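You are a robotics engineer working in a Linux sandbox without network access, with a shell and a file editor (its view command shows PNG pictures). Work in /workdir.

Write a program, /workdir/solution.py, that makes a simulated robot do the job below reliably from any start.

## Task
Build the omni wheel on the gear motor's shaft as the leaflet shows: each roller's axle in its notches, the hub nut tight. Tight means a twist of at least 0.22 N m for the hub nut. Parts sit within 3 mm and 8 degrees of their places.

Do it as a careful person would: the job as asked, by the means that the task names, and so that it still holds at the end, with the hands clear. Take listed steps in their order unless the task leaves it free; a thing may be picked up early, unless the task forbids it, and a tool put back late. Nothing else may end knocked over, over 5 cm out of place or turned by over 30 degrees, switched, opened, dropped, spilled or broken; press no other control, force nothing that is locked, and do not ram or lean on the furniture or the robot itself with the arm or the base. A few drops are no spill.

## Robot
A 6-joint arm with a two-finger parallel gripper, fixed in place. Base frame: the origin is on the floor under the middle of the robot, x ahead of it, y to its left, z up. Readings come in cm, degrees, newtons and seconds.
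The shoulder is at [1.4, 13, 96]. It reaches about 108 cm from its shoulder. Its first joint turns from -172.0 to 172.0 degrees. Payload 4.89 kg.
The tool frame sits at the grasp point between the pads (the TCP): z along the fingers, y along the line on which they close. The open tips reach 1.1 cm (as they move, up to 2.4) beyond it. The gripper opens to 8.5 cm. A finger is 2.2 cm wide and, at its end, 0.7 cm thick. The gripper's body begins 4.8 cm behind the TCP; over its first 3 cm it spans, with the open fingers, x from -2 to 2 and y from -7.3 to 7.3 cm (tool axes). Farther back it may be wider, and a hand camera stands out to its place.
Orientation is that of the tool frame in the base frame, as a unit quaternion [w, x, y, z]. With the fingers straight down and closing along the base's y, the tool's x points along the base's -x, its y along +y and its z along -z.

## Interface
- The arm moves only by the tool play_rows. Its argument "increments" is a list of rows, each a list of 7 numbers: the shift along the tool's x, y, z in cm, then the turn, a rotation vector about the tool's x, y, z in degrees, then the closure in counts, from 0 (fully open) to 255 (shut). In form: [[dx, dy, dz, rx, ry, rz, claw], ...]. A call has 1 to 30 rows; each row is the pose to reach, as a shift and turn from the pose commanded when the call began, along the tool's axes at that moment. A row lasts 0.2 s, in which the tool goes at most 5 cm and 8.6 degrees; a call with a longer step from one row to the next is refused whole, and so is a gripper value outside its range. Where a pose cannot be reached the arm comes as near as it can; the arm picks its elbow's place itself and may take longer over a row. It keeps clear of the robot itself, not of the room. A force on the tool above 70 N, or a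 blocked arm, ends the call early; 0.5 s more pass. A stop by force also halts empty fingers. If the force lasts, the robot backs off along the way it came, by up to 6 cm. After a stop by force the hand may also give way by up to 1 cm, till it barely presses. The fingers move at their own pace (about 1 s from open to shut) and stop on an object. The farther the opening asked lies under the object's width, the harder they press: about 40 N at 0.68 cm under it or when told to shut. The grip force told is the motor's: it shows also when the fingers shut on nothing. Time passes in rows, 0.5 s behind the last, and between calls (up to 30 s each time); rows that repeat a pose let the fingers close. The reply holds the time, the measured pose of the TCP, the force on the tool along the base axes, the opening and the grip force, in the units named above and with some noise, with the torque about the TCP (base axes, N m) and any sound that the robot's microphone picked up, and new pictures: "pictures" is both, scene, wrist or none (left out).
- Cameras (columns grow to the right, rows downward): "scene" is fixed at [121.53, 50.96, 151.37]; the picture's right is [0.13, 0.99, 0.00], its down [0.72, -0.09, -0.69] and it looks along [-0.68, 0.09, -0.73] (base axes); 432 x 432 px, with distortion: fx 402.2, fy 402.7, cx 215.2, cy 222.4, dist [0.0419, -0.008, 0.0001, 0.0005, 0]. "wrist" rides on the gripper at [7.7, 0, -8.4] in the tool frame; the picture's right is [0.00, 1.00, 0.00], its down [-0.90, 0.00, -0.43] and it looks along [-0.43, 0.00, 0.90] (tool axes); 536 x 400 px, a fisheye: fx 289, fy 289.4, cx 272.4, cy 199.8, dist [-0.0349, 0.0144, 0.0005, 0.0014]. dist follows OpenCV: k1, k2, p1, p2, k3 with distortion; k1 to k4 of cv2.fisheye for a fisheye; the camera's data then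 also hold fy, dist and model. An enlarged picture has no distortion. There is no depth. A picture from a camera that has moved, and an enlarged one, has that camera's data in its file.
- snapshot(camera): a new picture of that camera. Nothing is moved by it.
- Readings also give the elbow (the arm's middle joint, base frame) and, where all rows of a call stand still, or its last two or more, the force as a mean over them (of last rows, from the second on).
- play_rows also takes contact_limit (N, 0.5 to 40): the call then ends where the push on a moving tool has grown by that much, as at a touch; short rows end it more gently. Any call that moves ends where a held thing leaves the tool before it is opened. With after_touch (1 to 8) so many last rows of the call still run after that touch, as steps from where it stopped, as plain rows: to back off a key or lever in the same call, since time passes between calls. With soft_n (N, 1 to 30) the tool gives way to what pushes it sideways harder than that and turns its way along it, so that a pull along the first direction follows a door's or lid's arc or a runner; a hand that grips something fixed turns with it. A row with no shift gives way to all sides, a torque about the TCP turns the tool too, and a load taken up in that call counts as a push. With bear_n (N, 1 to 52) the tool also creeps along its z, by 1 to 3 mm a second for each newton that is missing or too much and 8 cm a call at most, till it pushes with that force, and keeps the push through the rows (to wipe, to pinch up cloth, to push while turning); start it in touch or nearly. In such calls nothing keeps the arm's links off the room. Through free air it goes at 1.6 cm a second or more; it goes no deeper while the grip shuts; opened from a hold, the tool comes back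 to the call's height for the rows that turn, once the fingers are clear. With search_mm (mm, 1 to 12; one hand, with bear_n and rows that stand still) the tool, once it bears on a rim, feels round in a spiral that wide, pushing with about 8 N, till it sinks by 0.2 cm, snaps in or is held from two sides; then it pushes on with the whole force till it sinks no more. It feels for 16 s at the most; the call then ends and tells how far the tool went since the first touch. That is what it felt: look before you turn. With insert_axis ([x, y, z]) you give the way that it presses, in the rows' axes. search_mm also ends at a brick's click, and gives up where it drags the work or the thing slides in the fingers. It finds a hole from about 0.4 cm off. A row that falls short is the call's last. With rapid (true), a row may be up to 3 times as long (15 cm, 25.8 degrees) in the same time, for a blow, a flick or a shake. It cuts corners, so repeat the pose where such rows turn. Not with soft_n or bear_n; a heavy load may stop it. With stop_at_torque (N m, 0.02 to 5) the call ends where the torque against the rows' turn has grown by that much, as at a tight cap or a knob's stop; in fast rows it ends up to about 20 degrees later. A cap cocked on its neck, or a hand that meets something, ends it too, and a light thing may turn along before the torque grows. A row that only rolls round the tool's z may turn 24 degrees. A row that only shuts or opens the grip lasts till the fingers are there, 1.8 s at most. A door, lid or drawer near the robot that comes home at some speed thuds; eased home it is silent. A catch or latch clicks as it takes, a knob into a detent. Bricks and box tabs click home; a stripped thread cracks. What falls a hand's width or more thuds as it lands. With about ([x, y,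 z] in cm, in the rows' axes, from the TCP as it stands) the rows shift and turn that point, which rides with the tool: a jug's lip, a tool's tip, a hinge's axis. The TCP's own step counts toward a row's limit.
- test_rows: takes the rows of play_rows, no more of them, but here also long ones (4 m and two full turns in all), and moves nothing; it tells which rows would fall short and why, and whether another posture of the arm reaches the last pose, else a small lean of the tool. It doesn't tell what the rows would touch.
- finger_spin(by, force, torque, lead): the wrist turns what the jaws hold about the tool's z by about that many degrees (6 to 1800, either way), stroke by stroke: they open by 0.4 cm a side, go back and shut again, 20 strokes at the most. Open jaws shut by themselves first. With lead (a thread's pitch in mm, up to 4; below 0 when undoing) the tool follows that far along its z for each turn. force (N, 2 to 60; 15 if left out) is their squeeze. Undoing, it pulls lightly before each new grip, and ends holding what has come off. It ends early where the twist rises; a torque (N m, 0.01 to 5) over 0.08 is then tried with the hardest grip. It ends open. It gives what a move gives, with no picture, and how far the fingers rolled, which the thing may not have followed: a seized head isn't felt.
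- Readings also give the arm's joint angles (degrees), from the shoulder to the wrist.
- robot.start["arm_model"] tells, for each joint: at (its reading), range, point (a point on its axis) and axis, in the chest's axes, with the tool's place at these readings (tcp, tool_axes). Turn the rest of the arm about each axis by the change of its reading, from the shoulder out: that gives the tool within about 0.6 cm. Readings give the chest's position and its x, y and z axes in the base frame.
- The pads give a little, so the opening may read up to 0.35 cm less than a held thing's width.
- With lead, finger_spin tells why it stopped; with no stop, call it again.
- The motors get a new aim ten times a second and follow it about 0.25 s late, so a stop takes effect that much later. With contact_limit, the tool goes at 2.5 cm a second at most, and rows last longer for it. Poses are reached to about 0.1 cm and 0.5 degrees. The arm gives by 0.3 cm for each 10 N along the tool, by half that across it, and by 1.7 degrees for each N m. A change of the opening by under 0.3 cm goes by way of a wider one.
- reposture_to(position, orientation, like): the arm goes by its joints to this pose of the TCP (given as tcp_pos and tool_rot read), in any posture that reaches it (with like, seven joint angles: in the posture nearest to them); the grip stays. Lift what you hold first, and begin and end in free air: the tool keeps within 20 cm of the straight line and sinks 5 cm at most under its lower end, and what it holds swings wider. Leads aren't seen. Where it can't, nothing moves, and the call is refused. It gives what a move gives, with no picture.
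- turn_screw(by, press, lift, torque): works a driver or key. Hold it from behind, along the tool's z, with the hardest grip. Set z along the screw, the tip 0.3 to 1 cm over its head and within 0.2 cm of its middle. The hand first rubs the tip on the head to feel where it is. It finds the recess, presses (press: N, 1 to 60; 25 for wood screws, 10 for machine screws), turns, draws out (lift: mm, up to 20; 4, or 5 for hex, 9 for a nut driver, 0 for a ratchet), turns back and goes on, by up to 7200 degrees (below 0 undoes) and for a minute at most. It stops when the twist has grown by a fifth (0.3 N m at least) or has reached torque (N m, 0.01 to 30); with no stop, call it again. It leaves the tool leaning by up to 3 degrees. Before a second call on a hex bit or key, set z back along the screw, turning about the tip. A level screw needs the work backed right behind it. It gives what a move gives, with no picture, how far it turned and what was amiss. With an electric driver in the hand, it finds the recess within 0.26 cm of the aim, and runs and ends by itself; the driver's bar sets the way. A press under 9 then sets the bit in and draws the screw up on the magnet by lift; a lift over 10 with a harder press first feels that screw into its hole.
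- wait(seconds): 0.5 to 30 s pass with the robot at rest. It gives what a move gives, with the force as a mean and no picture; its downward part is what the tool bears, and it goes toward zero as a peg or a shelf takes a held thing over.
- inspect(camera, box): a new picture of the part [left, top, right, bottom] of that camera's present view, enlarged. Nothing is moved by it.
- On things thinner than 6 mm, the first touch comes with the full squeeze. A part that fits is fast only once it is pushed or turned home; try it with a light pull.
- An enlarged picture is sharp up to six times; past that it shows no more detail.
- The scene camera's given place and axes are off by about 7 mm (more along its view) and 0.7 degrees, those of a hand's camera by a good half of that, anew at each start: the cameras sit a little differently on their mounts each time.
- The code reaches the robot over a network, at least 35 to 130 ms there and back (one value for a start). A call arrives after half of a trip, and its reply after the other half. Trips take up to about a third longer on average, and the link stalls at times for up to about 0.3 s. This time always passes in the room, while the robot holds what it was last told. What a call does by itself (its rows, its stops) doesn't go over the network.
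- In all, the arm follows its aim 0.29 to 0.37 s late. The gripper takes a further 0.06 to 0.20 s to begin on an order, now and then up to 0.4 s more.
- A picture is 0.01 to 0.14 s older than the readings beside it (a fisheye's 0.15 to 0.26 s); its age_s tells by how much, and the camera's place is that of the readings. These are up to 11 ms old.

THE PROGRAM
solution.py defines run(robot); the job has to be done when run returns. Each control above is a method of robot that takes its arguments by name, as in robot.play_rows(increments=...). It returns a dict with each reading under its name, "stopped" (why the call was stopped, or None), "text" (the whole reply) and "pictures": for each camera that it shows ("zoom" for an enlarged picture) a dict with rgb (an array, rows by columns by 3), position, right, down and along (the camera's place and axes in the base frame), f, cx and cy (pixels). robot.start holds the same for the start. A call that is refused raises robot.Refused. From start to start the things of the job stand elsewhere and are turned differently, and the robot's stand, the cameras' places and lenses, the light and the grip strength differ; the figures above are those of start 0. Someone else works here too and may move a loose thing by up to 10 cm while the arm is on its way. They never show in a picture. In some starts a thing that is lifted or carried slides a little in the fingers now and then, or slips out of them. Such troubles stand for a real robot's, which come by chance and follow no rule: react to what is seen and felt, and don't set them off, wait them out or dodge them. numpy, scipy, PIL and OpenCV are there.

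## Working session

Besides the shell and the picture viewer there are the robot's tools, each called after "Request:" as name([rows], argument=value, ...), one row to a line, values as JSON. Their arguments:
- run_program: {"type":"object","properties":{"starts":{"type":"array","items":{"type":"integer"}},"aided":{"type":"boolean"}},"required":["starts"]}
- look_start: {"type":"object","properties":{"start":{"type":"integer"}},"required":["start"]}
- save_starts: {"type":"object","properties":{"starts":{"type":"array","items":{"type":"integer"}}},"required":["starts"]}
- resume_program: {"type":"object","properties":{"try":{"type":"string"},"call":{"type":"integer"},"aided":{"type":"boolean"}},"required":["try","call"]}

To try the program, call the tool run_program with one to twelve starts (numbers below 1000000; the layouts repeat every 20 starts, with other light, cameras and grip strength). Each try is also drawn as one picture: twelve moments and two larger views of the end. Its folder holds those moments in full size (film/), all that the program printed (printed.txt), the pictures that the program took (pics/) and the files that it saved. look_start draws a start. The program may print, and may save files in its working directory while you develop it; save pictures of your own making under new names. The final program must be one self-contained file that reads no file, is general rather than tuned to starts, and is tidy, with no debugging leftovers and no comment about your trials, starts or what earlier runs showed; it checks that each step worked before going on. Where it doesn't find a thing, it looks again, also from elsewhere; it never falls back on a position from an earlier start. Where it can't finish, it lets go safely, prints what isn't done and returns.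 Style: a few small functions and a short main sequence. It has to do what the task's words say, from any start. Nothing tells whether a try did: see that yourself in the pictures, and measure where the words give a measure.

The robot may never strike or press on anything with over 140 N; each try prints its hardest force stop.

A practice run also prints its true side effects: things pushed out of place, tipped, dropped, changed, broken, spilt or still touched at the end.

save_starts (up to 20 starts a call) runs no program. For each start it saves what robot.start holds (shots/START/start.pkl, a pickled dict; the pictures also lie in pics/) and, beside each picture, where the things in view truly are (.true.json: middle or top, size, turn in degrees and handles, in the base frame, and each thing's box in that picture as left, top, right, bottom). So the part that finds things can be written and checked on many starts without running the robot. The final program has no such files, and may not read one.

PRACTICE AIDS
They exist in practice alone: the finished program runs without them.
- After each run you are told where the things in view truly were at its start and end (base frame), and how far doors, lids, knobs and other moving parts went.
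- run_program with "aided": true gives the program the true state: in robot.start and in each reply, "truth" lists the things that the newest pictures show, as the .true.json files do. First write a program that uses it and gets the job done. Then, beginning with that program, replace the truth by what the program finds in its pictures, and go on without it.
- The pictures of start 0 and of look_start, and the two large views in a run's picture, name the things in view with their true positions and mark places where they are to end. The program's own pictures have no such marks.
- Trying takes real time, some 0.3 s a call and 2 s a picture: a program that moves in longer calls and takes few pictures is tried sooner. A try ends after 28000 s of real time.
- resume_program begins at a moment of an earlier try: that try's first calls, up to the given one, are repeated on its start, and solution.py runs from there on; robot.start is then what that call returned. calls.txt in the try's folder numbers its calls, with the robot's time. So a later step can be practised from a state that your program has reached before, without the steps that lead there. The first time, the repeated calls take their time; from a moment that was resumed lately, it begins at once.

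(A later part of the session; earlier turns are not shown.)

View /workdir/v/a.png

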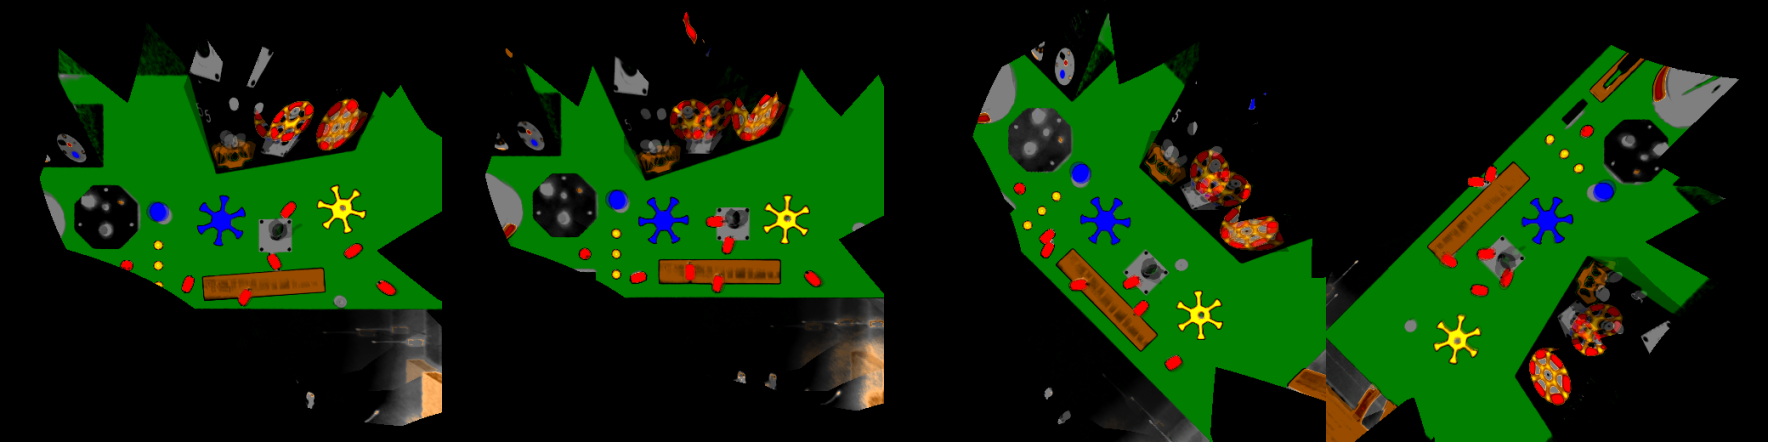

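```bash
cd /workdir && ls && cat p1_sight.py
```

```text
an5.py
an5b.py
base.py
cal1.py
cal2.py
col.py
dbg.py
e1.py
e2.py
e3.py
e4.py
e5.py
e6.py
eng.py
gv.py
meas.py
mod.py
mont.py
ov.py
p1_sight.py
pics
runs
shots
solution.py
start0
t1.py
v
"""Builds the omni wheel on the gear motor: hub, six rollers, cover, nut.

Lengths are in cm. A pose is a 4 x 4 matrix in the base frame.
"""
from collections import namedtuple
from itertools import product

import cv2
import numpy as np
from numpy.linalg import inv, norm
from scipy.spatial.transform import Rotation

# The kit. Heights on the motor count from the bench top, those on the wheel from the hub's underside.
HUB_ARM = [(2.876, 0.42), (5.332, 0.422), (6.993, 1.364), (7.219, 0.595)]
COVER_ARM = [(2.872, 0.418), (5.487, 0.418), (6.935, 1.252), (7.13, 0.58)]
ROLLER_MID, ROLLER_END, ROLLER_HALF = 1.393, 1.083, 2.115
PLATE_HALF, PLATE_TOP, NUT_RADIUS = 4.99, 0.5, 1.74
SHOULDER, HEX_TOP, SHAFT_TIP = 7.0, 9.9, 12.05
ARMS_TOP, BOSS_TOP, COVER_HEIGHT = 1.2, 3.0, 1.9
AXLE_RADIUS, AXLE_HEIGHT = 6.0, 0.85
PITCH_MM, TIGHT_NM = 1.25, 0.22

# The robot.
UPPER_ARM, FOREARM, SIDE_STEP, WRIST, HAND = 42.5, 39.2, 13.4, 10.0, 24.2
CAMERA_AT, CAMERA_TILT = (7.69, 0.0, -8.42), 25.5
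BENCH_BELOW_CHEST = 22.0
TRAVEL = 17.0


class Setback(Exception):
    """A step did not work out and has to be begun anew."""


# ---------------------------------------------------------------- geometry

def pose_of(shift=(0, 0, 0), turn=(0, 0, 0)):
    """A pose from a shift and a rotation vector in degrees."""
    pose = np.eye(4)
    pose[:3, :3] = cv2.Rodrigues(np.radians(np.array(turn, float)))[0]
    pose[:3, 3] = shift
    return pose


def spin(degrees):
    return pose_of(turn=(0, 0, degrees))


def raised(pose, height):
    return pose_of((0, 0, height)) @ pose


def turn_of(pose):
    return Rotation.from_matrix(pose[:3, :3]).as_rotvec(degrees=True)


def carry(pose, points):
    return np.asarray(points, float) @ pose[:3, :3].T + pose[:3, 3]


def unit(v):
    return v / (norm(v, axis=-1, keepdims=True) + 1e-12)


def heading(v):
    return np.degrees(np.arctan2(v[1], v[0]))


def toward(degrees):
    return np.array([np.cos(np.radians(degrees)), np.sin(np.radians(degrees)), 0.0])


def wrap(degrees, period=360):
    return (degrees + period / 2) % period - period / 2


def slant(axis):
    """Degrees between an axis and straight up."""
    return np.degrees(np.arccos(np.clip(axis[2], -1, 1)))


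def apart(a, b):
    """Level distance between two poses."""
    return norm(a[:2, 3] - b[:2, 3])


def circle(radius, count):
    angles = np.arange(count) * 2 * np.pi / count
    return radius * np.c_[np.cos(angles), np.sin(angles)]


def star(half_arm):
    arm = np.vstack([np.array(half_arm) * [1, -1], half_arm[::-1]])
    return np.vstack([arm @ spin(60 * k)[:2, :2].T for k in range(6)])


# ---------------------------------------------------------------- outlines of the parts

def rim(polygon, height, eye, counts, near_side=False):
    """Points and tangents on a level polygon's edges, on those that face away from the eye or toward it."""
    points, tangents = [], []
    for i, (a, b) in enumerate(zip(polygon, np.roll(polygon, -1, 0))):
        count = counts[i % len(counts)]
        points += [[*(a + (b - a) * (k + 1) / (count + 1)), height] for k in range(count)]
        tangents += [[*unit(b - a), 0]] * count
    points, tangents = np.array(points), np.array(tangents)
    facing = np.cross(unit(eye - points), tangents)[:, 2]
    keep = facing > 0.3 if near_side else facing < 0.05
    return points[keep], tangents[keep]


def star_outline(half_arm, height):
    return lambda eye: rim(star(half_arm), height, eye, [8, 4, 2, 3, 2, 4, 8, 7])


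def plate_outline(eye):
    return rim(PLATE.footprint, PLATE_TOP, eye, [30])


def nut_outline(eye):
    top = rim(circle(NUT_RADIUS, 96), 1.57, eye, [1])
    foot = rim(circle(NUT_RADIUS, 96), 0.25, eye, [1], near_side=True)
    return np.vstack([top[0], foot[0]]), np.vstack([top[1], foot[1]])


def roller_outline(eye):
    """The barrel's silhouette; its axle lies along x."""
    bulge = (ROLLER_MID - ROLLER_END) / ROLLER_HALF ** 2
    along = np.tile(np.linspace(-0.92, 0.92, 24) * ROLLER_HALF, 2)
    radius = ROLLER_MID - bulge * along ** 2
    grazing = np.arccos(np.clip((radius - 2 * bulge * along * (eye[0] - along)) / norm(eye[1:]), -1, 1))
    angle = np.arctan2(eye[2], eye[1]) + grazing * np.repeat([1, -1], 24)
    points = [np.c_[along, radius * np.cos(angle), radius * np.sin(angle)]]
    tangents = [unit(np.cross(eye - points[0], np.c_[2 * bulge * along, np.cos(angle), np.sin(angle)]))]
    ring = circle(1, 36)
    for end in (-1, 1):
        edge = np.c_[np.full(36, end * ROLLER_HALF), ROLLER_END * ring]
        sight = unit(eye - edge)
        side = (sight * np.c_[np.full(36, 2 * bulge * end * ROLLER_HALF), ring]).sum(1)
        face = sight[:, 0] * end
        keep = (side > 0.1) & (face < 0) | (side < -0.1) & (face > 0.3)
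        points.append(edge[keep])
        tangents.append((np.c_[np.zeros(36), -ring[:, 1], ring[:, 0]] * np.sign(sight[:, :1]))[keep])
    return np.vstack(points), np.vstack(tangents)


# rest: height of the part's origin when it lies on the bench; period: degrees after which it looks the same;
# rough: how far its true edge may lie from the outline.
Part = namedtuple("Part", "name colour outline footprint rest period rough")
BARREL = np.array([(-2.1, -1.1), (-0.8, -1.4), (0.8, -1.4), (2.1, -1.1), (2.1, 1.1), (0.8, 1.4), (-0.8, 1.4), (-2.1, 1.1)])
HUB = Part("hub", "blue", star_outline(HUB_ARM, 1.15), star(HUB_ARM), 0.0, 60, 0.05)
COVER = Part("cover", "yellow", star_outline(COVER_ARM, 0.46), star(COVER_ARM), 0.0, 60, 0.05)
ROLLER = Part("roller", "red", roller_outline, BARREL, 1.3, 180, 0.05)
NUT = Part("nut", "dark", nut_outline, circle(1.8, 24), 0.0, 5, 0.1)
PLATE = Part("motor", "dark", plate_outline, PLATE_HALF * np.array([(1, -1), (1, 1), (-1, 1), (-1, -1)]), 0.0, 90, 0.06)


# ---------------------------------------------------------------- pictures

CONTRAST = {"blue": (-1, 0, 1), "red": (1, -1.3, 0), "yellow": (0.5, 0.5, -1), "dark": (-0.3, -0.4, -0.3)}


def ramp(x, zero, one):
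    return np.clip((x - zero) / (one - zero), 0, 1)


def likeness(pixels, colour):
    """0 to 1 for each pixel; pixels are scaled so that the bench top reads (1, 1, 1)."""
    light = pixels.mean(-1) + 0.01
    r, g, b = np.moveaxis(pixels + 0.01, -1, 0) / (3 * light)
    if colour == "blue":
        return ramp(b - r, 0.10, 0.28)
    if colour == "red":
        return ramp(r - g, 0.20, 0.38)
    if colour == "yellow":
        return ramp(g - b, 0.15, 0.27) * ramp(g, 0.3, 0.35)
    if colour == "dark":
        return ramp(light, 0.55, 0.35) * ramp(abs(r - b), 0.25, 0.15)
    if colour == "wood":
        return ramp(r - b, 0.12, 0.16) * ramp(r - b, 0.42, 0.34) * ramp(r - g, 0.28, 0.2)
    return ramp(g, 0.318, 0.326) * ramp(abs(r - b), 0.07, 0.04) * ramp(light, 0.4, 0.55)


class Shot:
    """A picture with its camera. mount is the error of the camera's given place: shift, then turn."""

    def __init__(self, picture, bench_colour, mount):
        self.picture, self.mount = picture, mount
        self.given = np.eye(4)
        self.given[:3, :3] = Rotation.from_matrix(np.array([picture[k] for k in ("right", "down", "along")]).T).as_matrix()
        self.given[:3, 3] = picture["position"]
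        self.tool = self.given @ inv(pose_of(CAMERA_AT, (0, -CAMERA_TILT, 0)) @ spin(90))
        self.pixels = picture["rgb"].astype(np.float32) / np.float32(bench_colour)
        sample = self.pixels[::4, ::4].reshape(-1, 3)
        light = sample.mean(1)
        bench = (np.ptp(sample, axis=1) < 0.06 * light) & (light > 0.45)
        if bench.sum() > 100:
            self.pixels /= np.median(light[bench])

    def camera(self, mount=None):
        mount = self.mount if mount is None else mount
        return self.given @ pose_of(mount[:3], mount[3:])

    def project(self, points, mount=None):
        pic = self.picture
        seen = carry(inv(self.camera(mount)), points)
        off = norm(seen[..., :2], axis=-1, keepdims=True) + 1e-9
        fisheye = pic.get("model") == "fisheye"
        bend = np.arctan2(off, seen[..., 2:]) if fisheye else off / np.maximum(seen[..., 2:], 1e-3)
        factors = list(pic.get("dist", ()))[:4 if fisheye else 2]
        bend = bend * (1 + sum(k * np.minimum(bend, 1.6) ** (2 * i + 2) for i, k in enumerate(factors)))
        return seen[..., :2] / off * bend * [pic["f"], pic.get("fy", pic["f"])] + [pic["cx"] - 0.5, pic["cy"] - 0.5]

    def sample(self, at):
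        at = np.clip(at, -1e4, 1e4).astype(np.float32)
        return cv2.remap(self.pixels, at[..., 0], at[..., 1], cv2.INTER_LINEAR, borderMode=cv2.BORDER_REPLICATE)

    def inside(self, at, border=4):
        return ((at > border) & (at < np.array(self.pixels.shape[1::-1]) - 1 - border)).all(-1)

    def clear(self, points):
        """Which points are in the picture and, in a hand camera's, not behind the open fingers."""
        good = self.inside(self.project(points))
        if self.picture.get("model") == "radial":
            return good
        seen = unit(carry(inv(self.camera()), points))
        between = (abs(seen[..., 0]) < 0.24) & (seen[..., 1] < 0.5)
        return good & (seen[..., 2] > 0.55) & ((seen[..., 1] < 0.11) | between)


class Chart:
    """The view from straight above onto a level plane, merged from several shots, colour by colour."""

    def __init__(self, shots, centre, half, step=0.25):
        ticks = np.arange(-half, half, step)
        x, y = np.meshgrid(centre[0] + ticks, centre[1] + ticks)
        self.points, self.step = np.dstack([x, y, np.full_like(x, centre[2])]), step
        self.layers = {colour: np.zeros(x.shape, np.float32) for colour in (*CONTRAST, "wood", "bench")}
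        total = np.full(x.shape, 1e-6, np.float32)
        for shot in shots:
            weight = shot.clear(self.points) * unit(shot.camera()[:3, 3] - self.points)[..., 2] ** 4
            pixels = shot.sample(shot.project(self.points))
            total += weight
            for colour, layer in self.layers.items():
                layer += weight * likeness(pixels, colour)
        for layer in self.layers.values():
            layer /= total

    def stencils(self, part, yaw):
        """The part's footprint and a band round it, each summing to one."""
        size = int(abs(part.footprint).max() * 1.45 / self.step) + int(1 / self.step)
        body = np.zeros((2 * size + 1,) * 2, np.uint8)
        corners = part.footprint @ spin(yaw)[:2, :2].T / self.step + size
        cv2.fillPoly(body, [np.int32(corners * 16)], 1, shift=4)
        gap = cv2.distanceTransform(1 - body, cv2.DIST_L2, 3) * self.step
        band = (gap > 0.3) & (gap < 1.1)
        return np.float32(body / body.sum()), np.float32(band / band.sum())

    def find(self, part, least=0.4):
        """Level poses at which the part's footprint shows, the best first."""
        own = self.layers[part.colour]
        plain = self.layers["bench"] + self.layers["wood"]
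        foreign = own + (0.6 if part.colour == "dark" else 0.1) * (1 - np.minimum(plain, 1))
        yaws = np.arange(0, part.period, 10 if part is ROLLER else 5)
        scores = np.array([cv2.filter2D(own, -1, body) - cv2.filter2D(foreign, -1, band)
                           for body, band in (self.stencils(part, yaw) for yaw in yaws)])
        score, found = scores.max(0), []
        while score.max() > least:
            at = np.unravel_index(score.argmax(), score.shape)
            found.append(pose_of(self.points[at], (0, 0, yaws[scores[(slice(None), *at)].argmax()])))
            dbg_scores.append(round(float(score.max()), 2))  #DBG
            local = carry(inv(found[-1]), self.points)[..., :2]
            score[(abs(local) < abs(part.footprint).max(0) + 0.9).all(-1)] = 0
        return found


def trace(shot, part, pose, reach):
    """Seeks the part's edge across its expected outline. Gives the points with a hit, the hits, their normals,
    the pixels per cm and how many points were tried."""
    eye = carry(inv(pose), shot.camera()[:3, 3])
    points, tangents = part.outline(eye)
    at = shot.project(carry(pose, points))
    run = unit(shot.project(carry(pose, points + 0.01 * tangents)) - at)
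    normals = np.c_[-run[:, 1], run[:, 0]]
    scale = shot.picture["f"] / norm(eye)
    span, k = max(3, int(reach * scale)), 4
    offsets = np.arange(-span - k, span + k + 1)
    profiles = shot.sample(at[:, None] + normals[:, None] * offsets[:, None])
    sums = np.cumsum(np.pad(likeness(profiles, part.colour), ((0, 0), (1, 0))), 1)
    i, rows = np.arange(k, len(offsets) - k), np.arange(len(points))
    steps = (sums[:, i] - sums[:, i - k] - sums[:, i + k + 1] + sums[:, i + 1]) / k
    best = np.argmax(steps - 0.15 * abs(offsets[i]) / span, 1)
    window = profiles[rows[:, None], best[:, None] + np.arange(2 * k + 1)] @ np.float32(CONTRAST[part.colour])
    fall = np.maximum(-np.diff(window), 0) ** 2
    hits = at + normals * (offsets[best] + fall @ (np.arange(2 * k) + 0.5) / (fall.sum(1) + 1e-9))[:, None]
    good = (steps[rows, best] > 0.55) & shot.inside(hits)
    return points[good], hits[good], normals[good], scale, max(shot.inside(at).sum(), len(points) / 2)


def fit(shots, part, guess, slack, reach=0.8, mount_slack=(0,) * 6):
    """The pose that lays the part's outline on its edges in all shots, the share of the outline that fits in
    the worst shot, and the camera's mount. slack: how far each of shift and turn may differ from the guess."""
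    start = np.r_[np.zeros(6), shots[0].mount]
    spread = np.r_[slack, mount_slack].astype(float)
    free, x = np.flatnonzero(spread), start.copy()

    def misses(x):
        pose = guess @ pose_of(x[:3], x[3:6])
        return [((shot.project(carry(pose, points), x[6:]) - hits) * normals).sum(1) / scale
                for shot, (points, hits, normals, scale, _) in zip(shots, marks)]

    for width in reach * np.array([1, 1, 0.6, 0.35, 0.2, 0.1, 0.07]):
        marks = [trace(shot, part, guess @ pose_of(x[:3], x[3:6]), max(width, 2 * part.rough)) for shot in shots]
        noise = max(width / 4, part.rough / 2.5)
        for _ in range(3):
            miss = np.concatenate(misses(x))
            slopes = np.array([np.concatenate(misses(x + 1e-3 * np.eye(12)[i])) - miss for i in free]) / 1e-3
            weights = 1 / (noise ** 2 + miss ** 2)
            x[free] -= np.linalg.solve(slopes * weights @ slopes.T + np.diag(spread[free] ** -2),
                                       slopes @ (weights * miss) + (x - start)[free] / spread[free] ** 2)
        if any(mount_slack):
            shots[0].mount[:] = x[6:]
    share = min((abs(miss) < part.rough).sum() / mark[4] for miss, mark in zip(misses(x), marks))
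    dbg_fit(shots, part, guess @ pose_of(x[:3], x[3:6]), share)  #DBG
    return guess @ pose_of(x[:3], x[3:6]), share


def hexagon_yaw(shot, centre):
    """The heading of a corner of the shaft's hexagon, from the directions of the edges on its top."""
    x, y = np.meshgrid(*[np.arange(-0.9, 0.9, 0.01)] * 2)
    grey = shot.sample(shot.project(centre + np.dstack([x, y, 0 * x]))).mean(-1)
    grey = cv2.GaussianBlur(grey, (0, 0), 1.5)
    slope = cv2.Scharr(grey, -1, 1, 0) + 1j * cv2.Scharr(grey, -1, 0, 1)
    ring = (np.hypot(x, y) > 0.54) & (np.hypot(x, y) < 0.72)
    return np.degrees(np.angle((abs(slope) ** 2 * np.exp(6j * np.angle(slope)))[ring].sum())) / 6 + 30
```

```bash
cd /workdir && cat base.py && cat dbg.py && cat t1.py && cat mont.py
```

```text
import numpy as np, cv2, pickle, os
from scipy.spatial.transform import Rotation as Rot

def down(yaw, lean=0.0, toward=None):
    """Tool frame, fingers down; yaw = direction the hand camera looks to (tool -x)."""
    R = Rot.from_euler('z', yaw, degrees=True).as_matrix() @ np.diag([-1., 1, -1])
    if lean:
        a = np.radians(yaw if toward is None else toward)
        R = Rot.from_rotvec(np.radians(lean) * np.array([np.sin(a), -np.cos(a), 0])).as_matrix() @ R
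    return R

class Arm:
    def __init__(s, robot):
        s.r = robot; s.take(robot.start); s.claw = 0; s.n = 0
    def take(s, o):
        s.o = o
        if 'tcp_pos' in o:
            s.p = np.array(o['tcp_pos'], float)
            w, x, y, z = o['tool_rot']; s.R = Rot.from_quat([x, y, z, w]).as_matrix()
        return o
    def rows(s, p, R, claw, step=4.0, turn=8.0):
        d = s.R.T @ (np.array(p, float) - s.p); w = np.degrees(Rot.from_matrix(s.R.T @ R).as_rotvec())
        n = int(max(1, np.ceil(np.linalg.norm(d) / step), np.ceil(np.linalg.norm(w) / turn)))
        return [[*(d * k / n), *(w * k / n), claw] for k in range(1, n + 1)]
    def go(s, p=None, R=None, claw=None, step=4.0, turn=8.0, hold=0, **kw):
        p = s.p if p is None else p; R = s.R if R is None else R
        if claw is not None: s.claw = claw
        while True:
            rows = s.rows(p, R, s.claw, step, turn)
            rows += [rows[-1]] * hold
            o = s.take(s.r.play_rows(increments=[[float(v) for v in r] for r in rows[:30]], **kw))
            if len(rows) <= 30 or o['stopped']: return o
    def save(s, pic, name):
        pic = dict(pic); pic['tcp'] = s.p.copy(); pic['R'] = s.R.copy()
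        pickle.dump(pic, open(name + '.pkl', 'wb'))
        return pic
    def snap(s, name, cam='wrist'):
        o = s.r.snapshot(camera=cam); return s.save(o['pictures'][cam], name)
    def zoom(s, name, box, cam='wrist'):
        o = s.r.inspect(camera=cam, box=[int(v) for v in box]); return s.save(o['pictures']['zoom'], name)

def axes(pic): return np.array([pic['right'], pic['down'], pic['along']], float)
def project(pic, P):
    q = (np.asarray(P, float) - pic['position']) @ axes(pic).T
    xy = q[..., :2] / q[..., 2:]
    r = np.linalg.norm(xy, axis=-1, keepdims=True) + 1e-12
    if pic.get('model') == 'fisheye':
        t = np.arctan2(r * np.abs(q[..., 2:]), q[..., 2:]); k = pic['dist']
        xy = xy * np.sign(q[..., 2:]) / r * t * (1 + k[0]*t**2 + k[1]*t**4 + k[2]*t**6 + k[3]*t**8)
    elif 'dist' in pic:
        k = pic['dist']; xy = xy * (1 + k[0]*r**2 + k[1]*r**4)
    return xy * [pic['f'], pic.get('fy', pic['f'])] + [pic['cx'], pic['cy']]
def ray(pic, uv):
    xy = (np.asarray(uv, float) - [pic['cx'], pic['cy']]) / [pic['f'], pic.get('fy', pic['f'])]
    r = np.linalg.norm(xy, axis=-1, keepdims=True) + 1e-12
    z = np.ones_like(r)
    if 'dist' in pic:
        k = pic['dist']; t = r.copy()
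        fish = pic.get('model') == 'fisheye'
        for _ in range(12):
            t = r / (1 + k[0]*t**2 + k[1]*t**4 + (k[2]*t**6 + k[3]*t**8 if fish else 0))
        xy, z = (xy / r * np.sin(t), np.cos(t)) if fish else (xy / r * t, z)
    d = np.concatenate([xy, z], -1) @ axes(pic)
    return d / np.linalg.norm(d, axis=-1, keepdims=True)
def on_plane(pic, uv, z):
    d = ray(pic, uv); return pic['position'] + d * ((z - pic['position'][2]) / d[..., 2:])
def triang(obs):
    A = np.zeros((3, 3)); b = np.zeros(3)
    for pic, uv in obs:
        d = ray(pic, uv); M = np.eye(3) - np.outer(d, d); A += M; b += M @ pic['position']
    return np.linalg.solve(A, b)
CAM_T = np.array([7.7, 0, -8.4]); CAM_A = np.array([[0, 1, 0], [-0.903, 0, -0.4297], [-0.4297, 0, 0.903]])
def wristcam(a):
    A = CAM_A @ a.R.T
    d = dict(a.r.start['pictures']['wrist']) if 'wrist' in a.r.start.get('pictures', {}) else dict(f=289., fy=289.4, cx=272.4, cy=199.8, dist=[-0.0349, 0.0144, 0.0005, 0.0014], model='fisheye')
    d.update(position=a.p + a.R @ CAM_T, right=A[0], down=A[1], along=A[2]); return d
def zoomat(a, name, P, rad):
    c = wristcam(a); uv = project(c, P); h = max(34, 289 * rad / np.linalg.norm(P - c['position']))
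    return a.zoom(name, [max(0, uv[0] - h), max(0, uv[1] - h), min(536, uv[0] + h), min(400, uv[1] + h)])
def lookpose(P, yaw, lean, dist):
    R = down(yaw, lean); cam = np.array(P) - R @ CAM_A[2] * dist
    return cam - R @ CAM_T, R

def joints(p, R, base=np.array([6., 0, 96])):
    z = R[:, 2]; W = np.asarray(p, float) - 24.2 * z - base
    q1 = np.arctan2(W[1], W[0]) - np.arcsin(13.4 / np.hypot(W[0], W[1]))
    s = np.array([-np.sin(q1), np.cos(q1), 0]); a5 = np.cross(z, s); a5 /= np.linalg.norm(a5)
    V = W - 10 * a5 - 13.4 * s
    D = np.linalg.norm(V)
    q6 = np.arctan2(a5 @ R[:, 1], -a5 @ R[:, 0])
    return np.degrees(q1), D, np.degrees(np.arccos(np.clip((D*D - 42.5**2 - 39.2**2) / (2*42.5*39.2), -1, 1))), np.degrees(q6)
dbg_scores = []
dbg_last = {}
dbg_n = [0]
def dbg_fit(shots, part, pose, share): dbg_last[part.name] = (shots, part, pose, share)
def dbg_draw(tag, *names):
    import os
    ims = {}
    for name in names:
        if name not in dbg_last: continue
        shots, part, pose, share = dbg_last[name]
        for s in shots:
            im = ims.setdefault(id(s), s.picture['rgb'][..., ::-1].copy())
            P, _ = part.outline(carry(inv(pose), s.camera()[:3, 3]))
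            for u in np.clip(s.project(carry(pose, P)), -1e3, 1e4): cv2.circle(im, tuple(int(v) for v in np.round(u)), 1, (255, 255, 0), -1)
    if ims:
        os.makedirs('dbg', exist_ok=True); dbg_n[0] += 1
        cv2.imwrite('dbg/%03d_%s.jpg' % (dbg_n[0], tag), np.hstack([cv2.copyMakeBorder(i, 0, 536 - i.shape[0], 0, 0, 0) for i in ims.values()]))
def dbg_p(pose):
    e = Rotation.from_matrix(pose[:3, :3]).as_euler('ZYX', degrees=True)
    return '[%.2f %.2f %.2f | %.1f %.1f %.1f]' % (*pose[:3, 3], *e)
def log(*a): print(*[dbg_p(x) if isinstance(x, np.ndarray) and x.shape == (4, 4) else np.round(x, 2) if isinstance(x, (float, np.floating, np.ndarray)) else x for x in a], flush=True)
exec(open('p1_sight.py').read()+open('dbg.py').read())
import pickle,json,time
np.set_printoptions(precision=2,suppress=True,linewidth=200)
def rough_colour(pic): return np.array([.93,1,.86])*np.percentile(pic['rgb'][...,1],75)
def bench_colour(shot,c): return np.median(cv2.remap(shot.picture['rgb'],*np.float32(shot.project(np.c_[circle(9,120),np.zeros(120)]+c))[None].transpose(2,0,1),1,borderMode=1)[0],0)
for i in range(20):
    d=pickle.load(open(f'shots/{i}/start.pkl','rb')); pic=d['pictures']['scene']; T=json.load(open(f'shots/{i}/pics/000_scene.true.json'))['things']
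    t=time.time(); s=Shot(pic,rough_colour(pic),np.zeros(6)); c=Chart([s],(6,0,75),115,.4)
    out=''
    for part,tr in ((HUB,T[0]),(COVER,T[1])):
        dbg_scores.clear(); f=c.find(part,.2); out+=f' {part.name} {dbg_scores[:3]} {f[0][:2,3]-tr["centre"][:2] if f else None}'
    print(i,out,round(time.time()-t,1))
for st in (0,11,6,13):
    D=f'runs/004_start{st}/'; L=lambda n:pickle.load(open(D+n+'.pkl','rb')); T=pickle.load(open(D+'truth.pk','rb')); c6=pickle.load(open(D+'cal6.pk','rb')); m=np.r_[c6[3:],-np.degrees(c6[:3])]
    w=pickle.load(open(D+'cal.pk','rb'))['white']; shots=[Shot(L(f'survey{k}'),w,m) for k in range(3)]; H=np.array(T['notched hub'][0]['centre'])
    c=Chart(shots,(H[0],H[1],75),65)
    for part,n in ((HUB,'notched hub'),(COVER,'hub cover'),(ROLLER,'roller'),(NUT,'hub nut'),(PLATE,None)):
        dbg_scores.clear(); f=c.find(part,.2); print(st,part.name,[(s,round(min(norm(p[:2,3]-t['centre'][:2]) for t in T[n]),1) if n else p[:2,3]) for s,p in zip(dbg_scores,f)][:9])
    l=c.layers; im=np.dstack([l['blue']+.5*l['dark'],.5*l['bench']+l['yellow']+.3*l['wood']+.5*l['dark'],l['red']+l['yellow']+.6*l['wood']+.5*l['dark']]); cv2.imwrite(f'v/c{st}.png',np.clip(im*255,0,255)[::-1])
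    P={0:[52.973,66.822],11:[53.036,61.923],6:[81.263,13.398],13:[59.271,-49.377]}[st]
    print('hex',hexagon_yaw(Shot(L('shaft0'),w,m),np.array([*P,83.9])), Shot(L('shaft0'),w,m).tool[:3,3]-L('shaft0')['tcp'], turn_of(inv(Shot(L('shaft0'),w,m).tool)@np.block([[L('shaft0')['R'],np.zeros((3,1))],[0,0,0,1]])))
import sys,cv2,numpy as np,pickle
def load(f):
    if f.endswith('.pkl'): return pickle.load(open(f,'rb'))['rgb'][...,::-1]
    return cv2.imread(f)
out,cols,sc=sys.argv[1],int(sys.argv[2]),float(sys.argv[3])
ims=[cv2.resize(load(f),None,fx=sc,fy=sc,interpolation=cv2.INTER_CUBIC if sc>1 else cv2.INTER_AREA) for f in sys.argv[4:]]
h=max(i.shape[0] for i in ims);w=max(i.shape[1] for i in ims)
rows=(len(ims)+cols-1)//cols
M=np.zeros((rows*h,cols*w,3),np.uint8)
for k,i in enumerate(ims):
    M[k//cols*h:k//cols*h+i.shape[0],k%cols*w:k%cols*w+i.shape[1]]=i
cv2.imwrite(out,M)
```

View /workdir/start0/pics/000_scene.png

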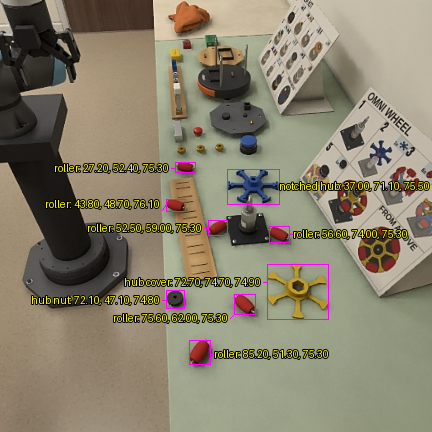

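```bash
cd /workdir && python3 mont.py v/all.png 5 0.9 $(for i in $(seq 0 19); do echo shots/$i/pics/000_scene.png; done) && cat shots/0/pics/000_scene.true.json | head -c 2500; cat e6.py; ls runs runs/004_start0
```

```text
{"time_s": 0.0, "things": [{"name": "notched hub", "centre": [37.0, 71.1, 75.5], "size": [13.5, 14.4, 3.0], "yaw": -128.0, "tilt": 0, "foot_top_z": [74.0, 77.0], "box": [227, 169, 279, 204]}, {"name": "hub cover", "centre": [72.7, 74.7, 74.9], "size": [13.3, 14.3, 1.9], "yaw": -103.0, "tilt": 0, "foot_top_z": [74.0, 75.9], "box": [267, 264, 328, 319]}, {"name": "roller", "centre": [52.5, 59.0, 75.3], "size": [2.6, 5.8, 2.6], "yaw": -148.0, "tilt": 0, "foot_top_z": [74.0, 76.6], "box": [208, 220, 227, 235]}, {"name": "roller", "centre": [43.8, 48.7, 76.1], "size": [2.6, 5.8, 2.6], "yaw": -30.0, "tilt": 0, "foot_top_z": [74.8, 77.4], "box": [166, 199, 185, 211]}, {"name": "roller", "centre": [27.2, 52.4, 75.3], "size": [2.6, 5.8, 2.6], "yaw": -21.0, "tilt": 0, "foot_top_z": [74.0, 76.6], "box": [175, 162, 195, 172]}, {"name": "roller", "centre": [75.6, 62.0, 75.3], "size": [2.6, 5.8, 2.6], "yaw": -54.0, "tilt": 0, "foot_top_z": [74.0, 76.6], "box": [234, 294, 255, 314]}, {"name": "roller", "centre": [56.6, 74.0, 75.3], "size": [2.6, 5.8, 2.6], "yaw": -42.0, "tilt": 0, "foot_top_z": [74.0, 76.6], "box": [269, 226, 289, 242]}, {"name": "roller", "centre": [85.2, 51.3, 75.3], "size": [2.6, 5.8, 2.6], "yaw": 52.0, "tilt": 0, "foot_top_z": [74.0, 76.6], "box": [189, 340, 210, 364]}, {"name": "hub nut", "centre": [72.1, 47.1, 74.8], "size": [3.6, 3.6, 1.6], "yaw": -109.0, "tilt": 0, "foot_top_z": [74.0, 75.6], "box": [166, 290, 184, 308]}]}def run(robot):
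    a = Arm(robot); sc = robot.start['pictures']['scene']
    al = np.array(sc['along']); cp = np.array(sc['position'])
    P = np.array([66., 5, 128]) ; v = P - cp; az = np.degrees(np.arctan2(v[1], v[0])); print(v, az, project(sc, P))
    P = cp + ray(sc, [150, 110]) * 62; P[2] -= 6; print(P)
    v = P - cp; az = np.degrees(np.arctan2(v[1], v[0]))
    for k, (dy, claw) in enumerate(((-90, 0), (-180, 150), (-180, 0))):
        a.go(P, down(az + dy), claw=claw, hold=6); print(a.p, a.o['width'])
        uv = project(sc, a.p + [0, 0, 6]); h = 80
        a.zoom('g%d' % k, [uv[0] - h, max(0,uv[1] - h), uv[0] + h, uv[1] + h], 'scene')
runs:
002_start0
003_start0
004_start0
004_start11
004_start13
004_start6
005_start13
005_start6
006_start6
007_start12

runs/004_start0:
cal.pk
cal6.pk
calls.txt
cover0.pkl
cover1.pkl
cover2.pkl
film
film.png
hub0.pkl
hub1.pkl
hub2.pkl
hub3.pkl
hub4.pkl
hub5.pkl
hub6.pkl
motor0.pkl
motor1.pkl
nut0.pkl
nut1.pkl
pics
printed.txt
roller0_0.pkl
roller0_1.pkl
roller1_0.pkl
roller1_1.pkl
roller2_0.pkl
roller2_1.pkl
shaft0.pkl
shaft1.pkl
solution.py
survey0.pkl
survey1.pkl
survey2.pkl
truth.pk
```

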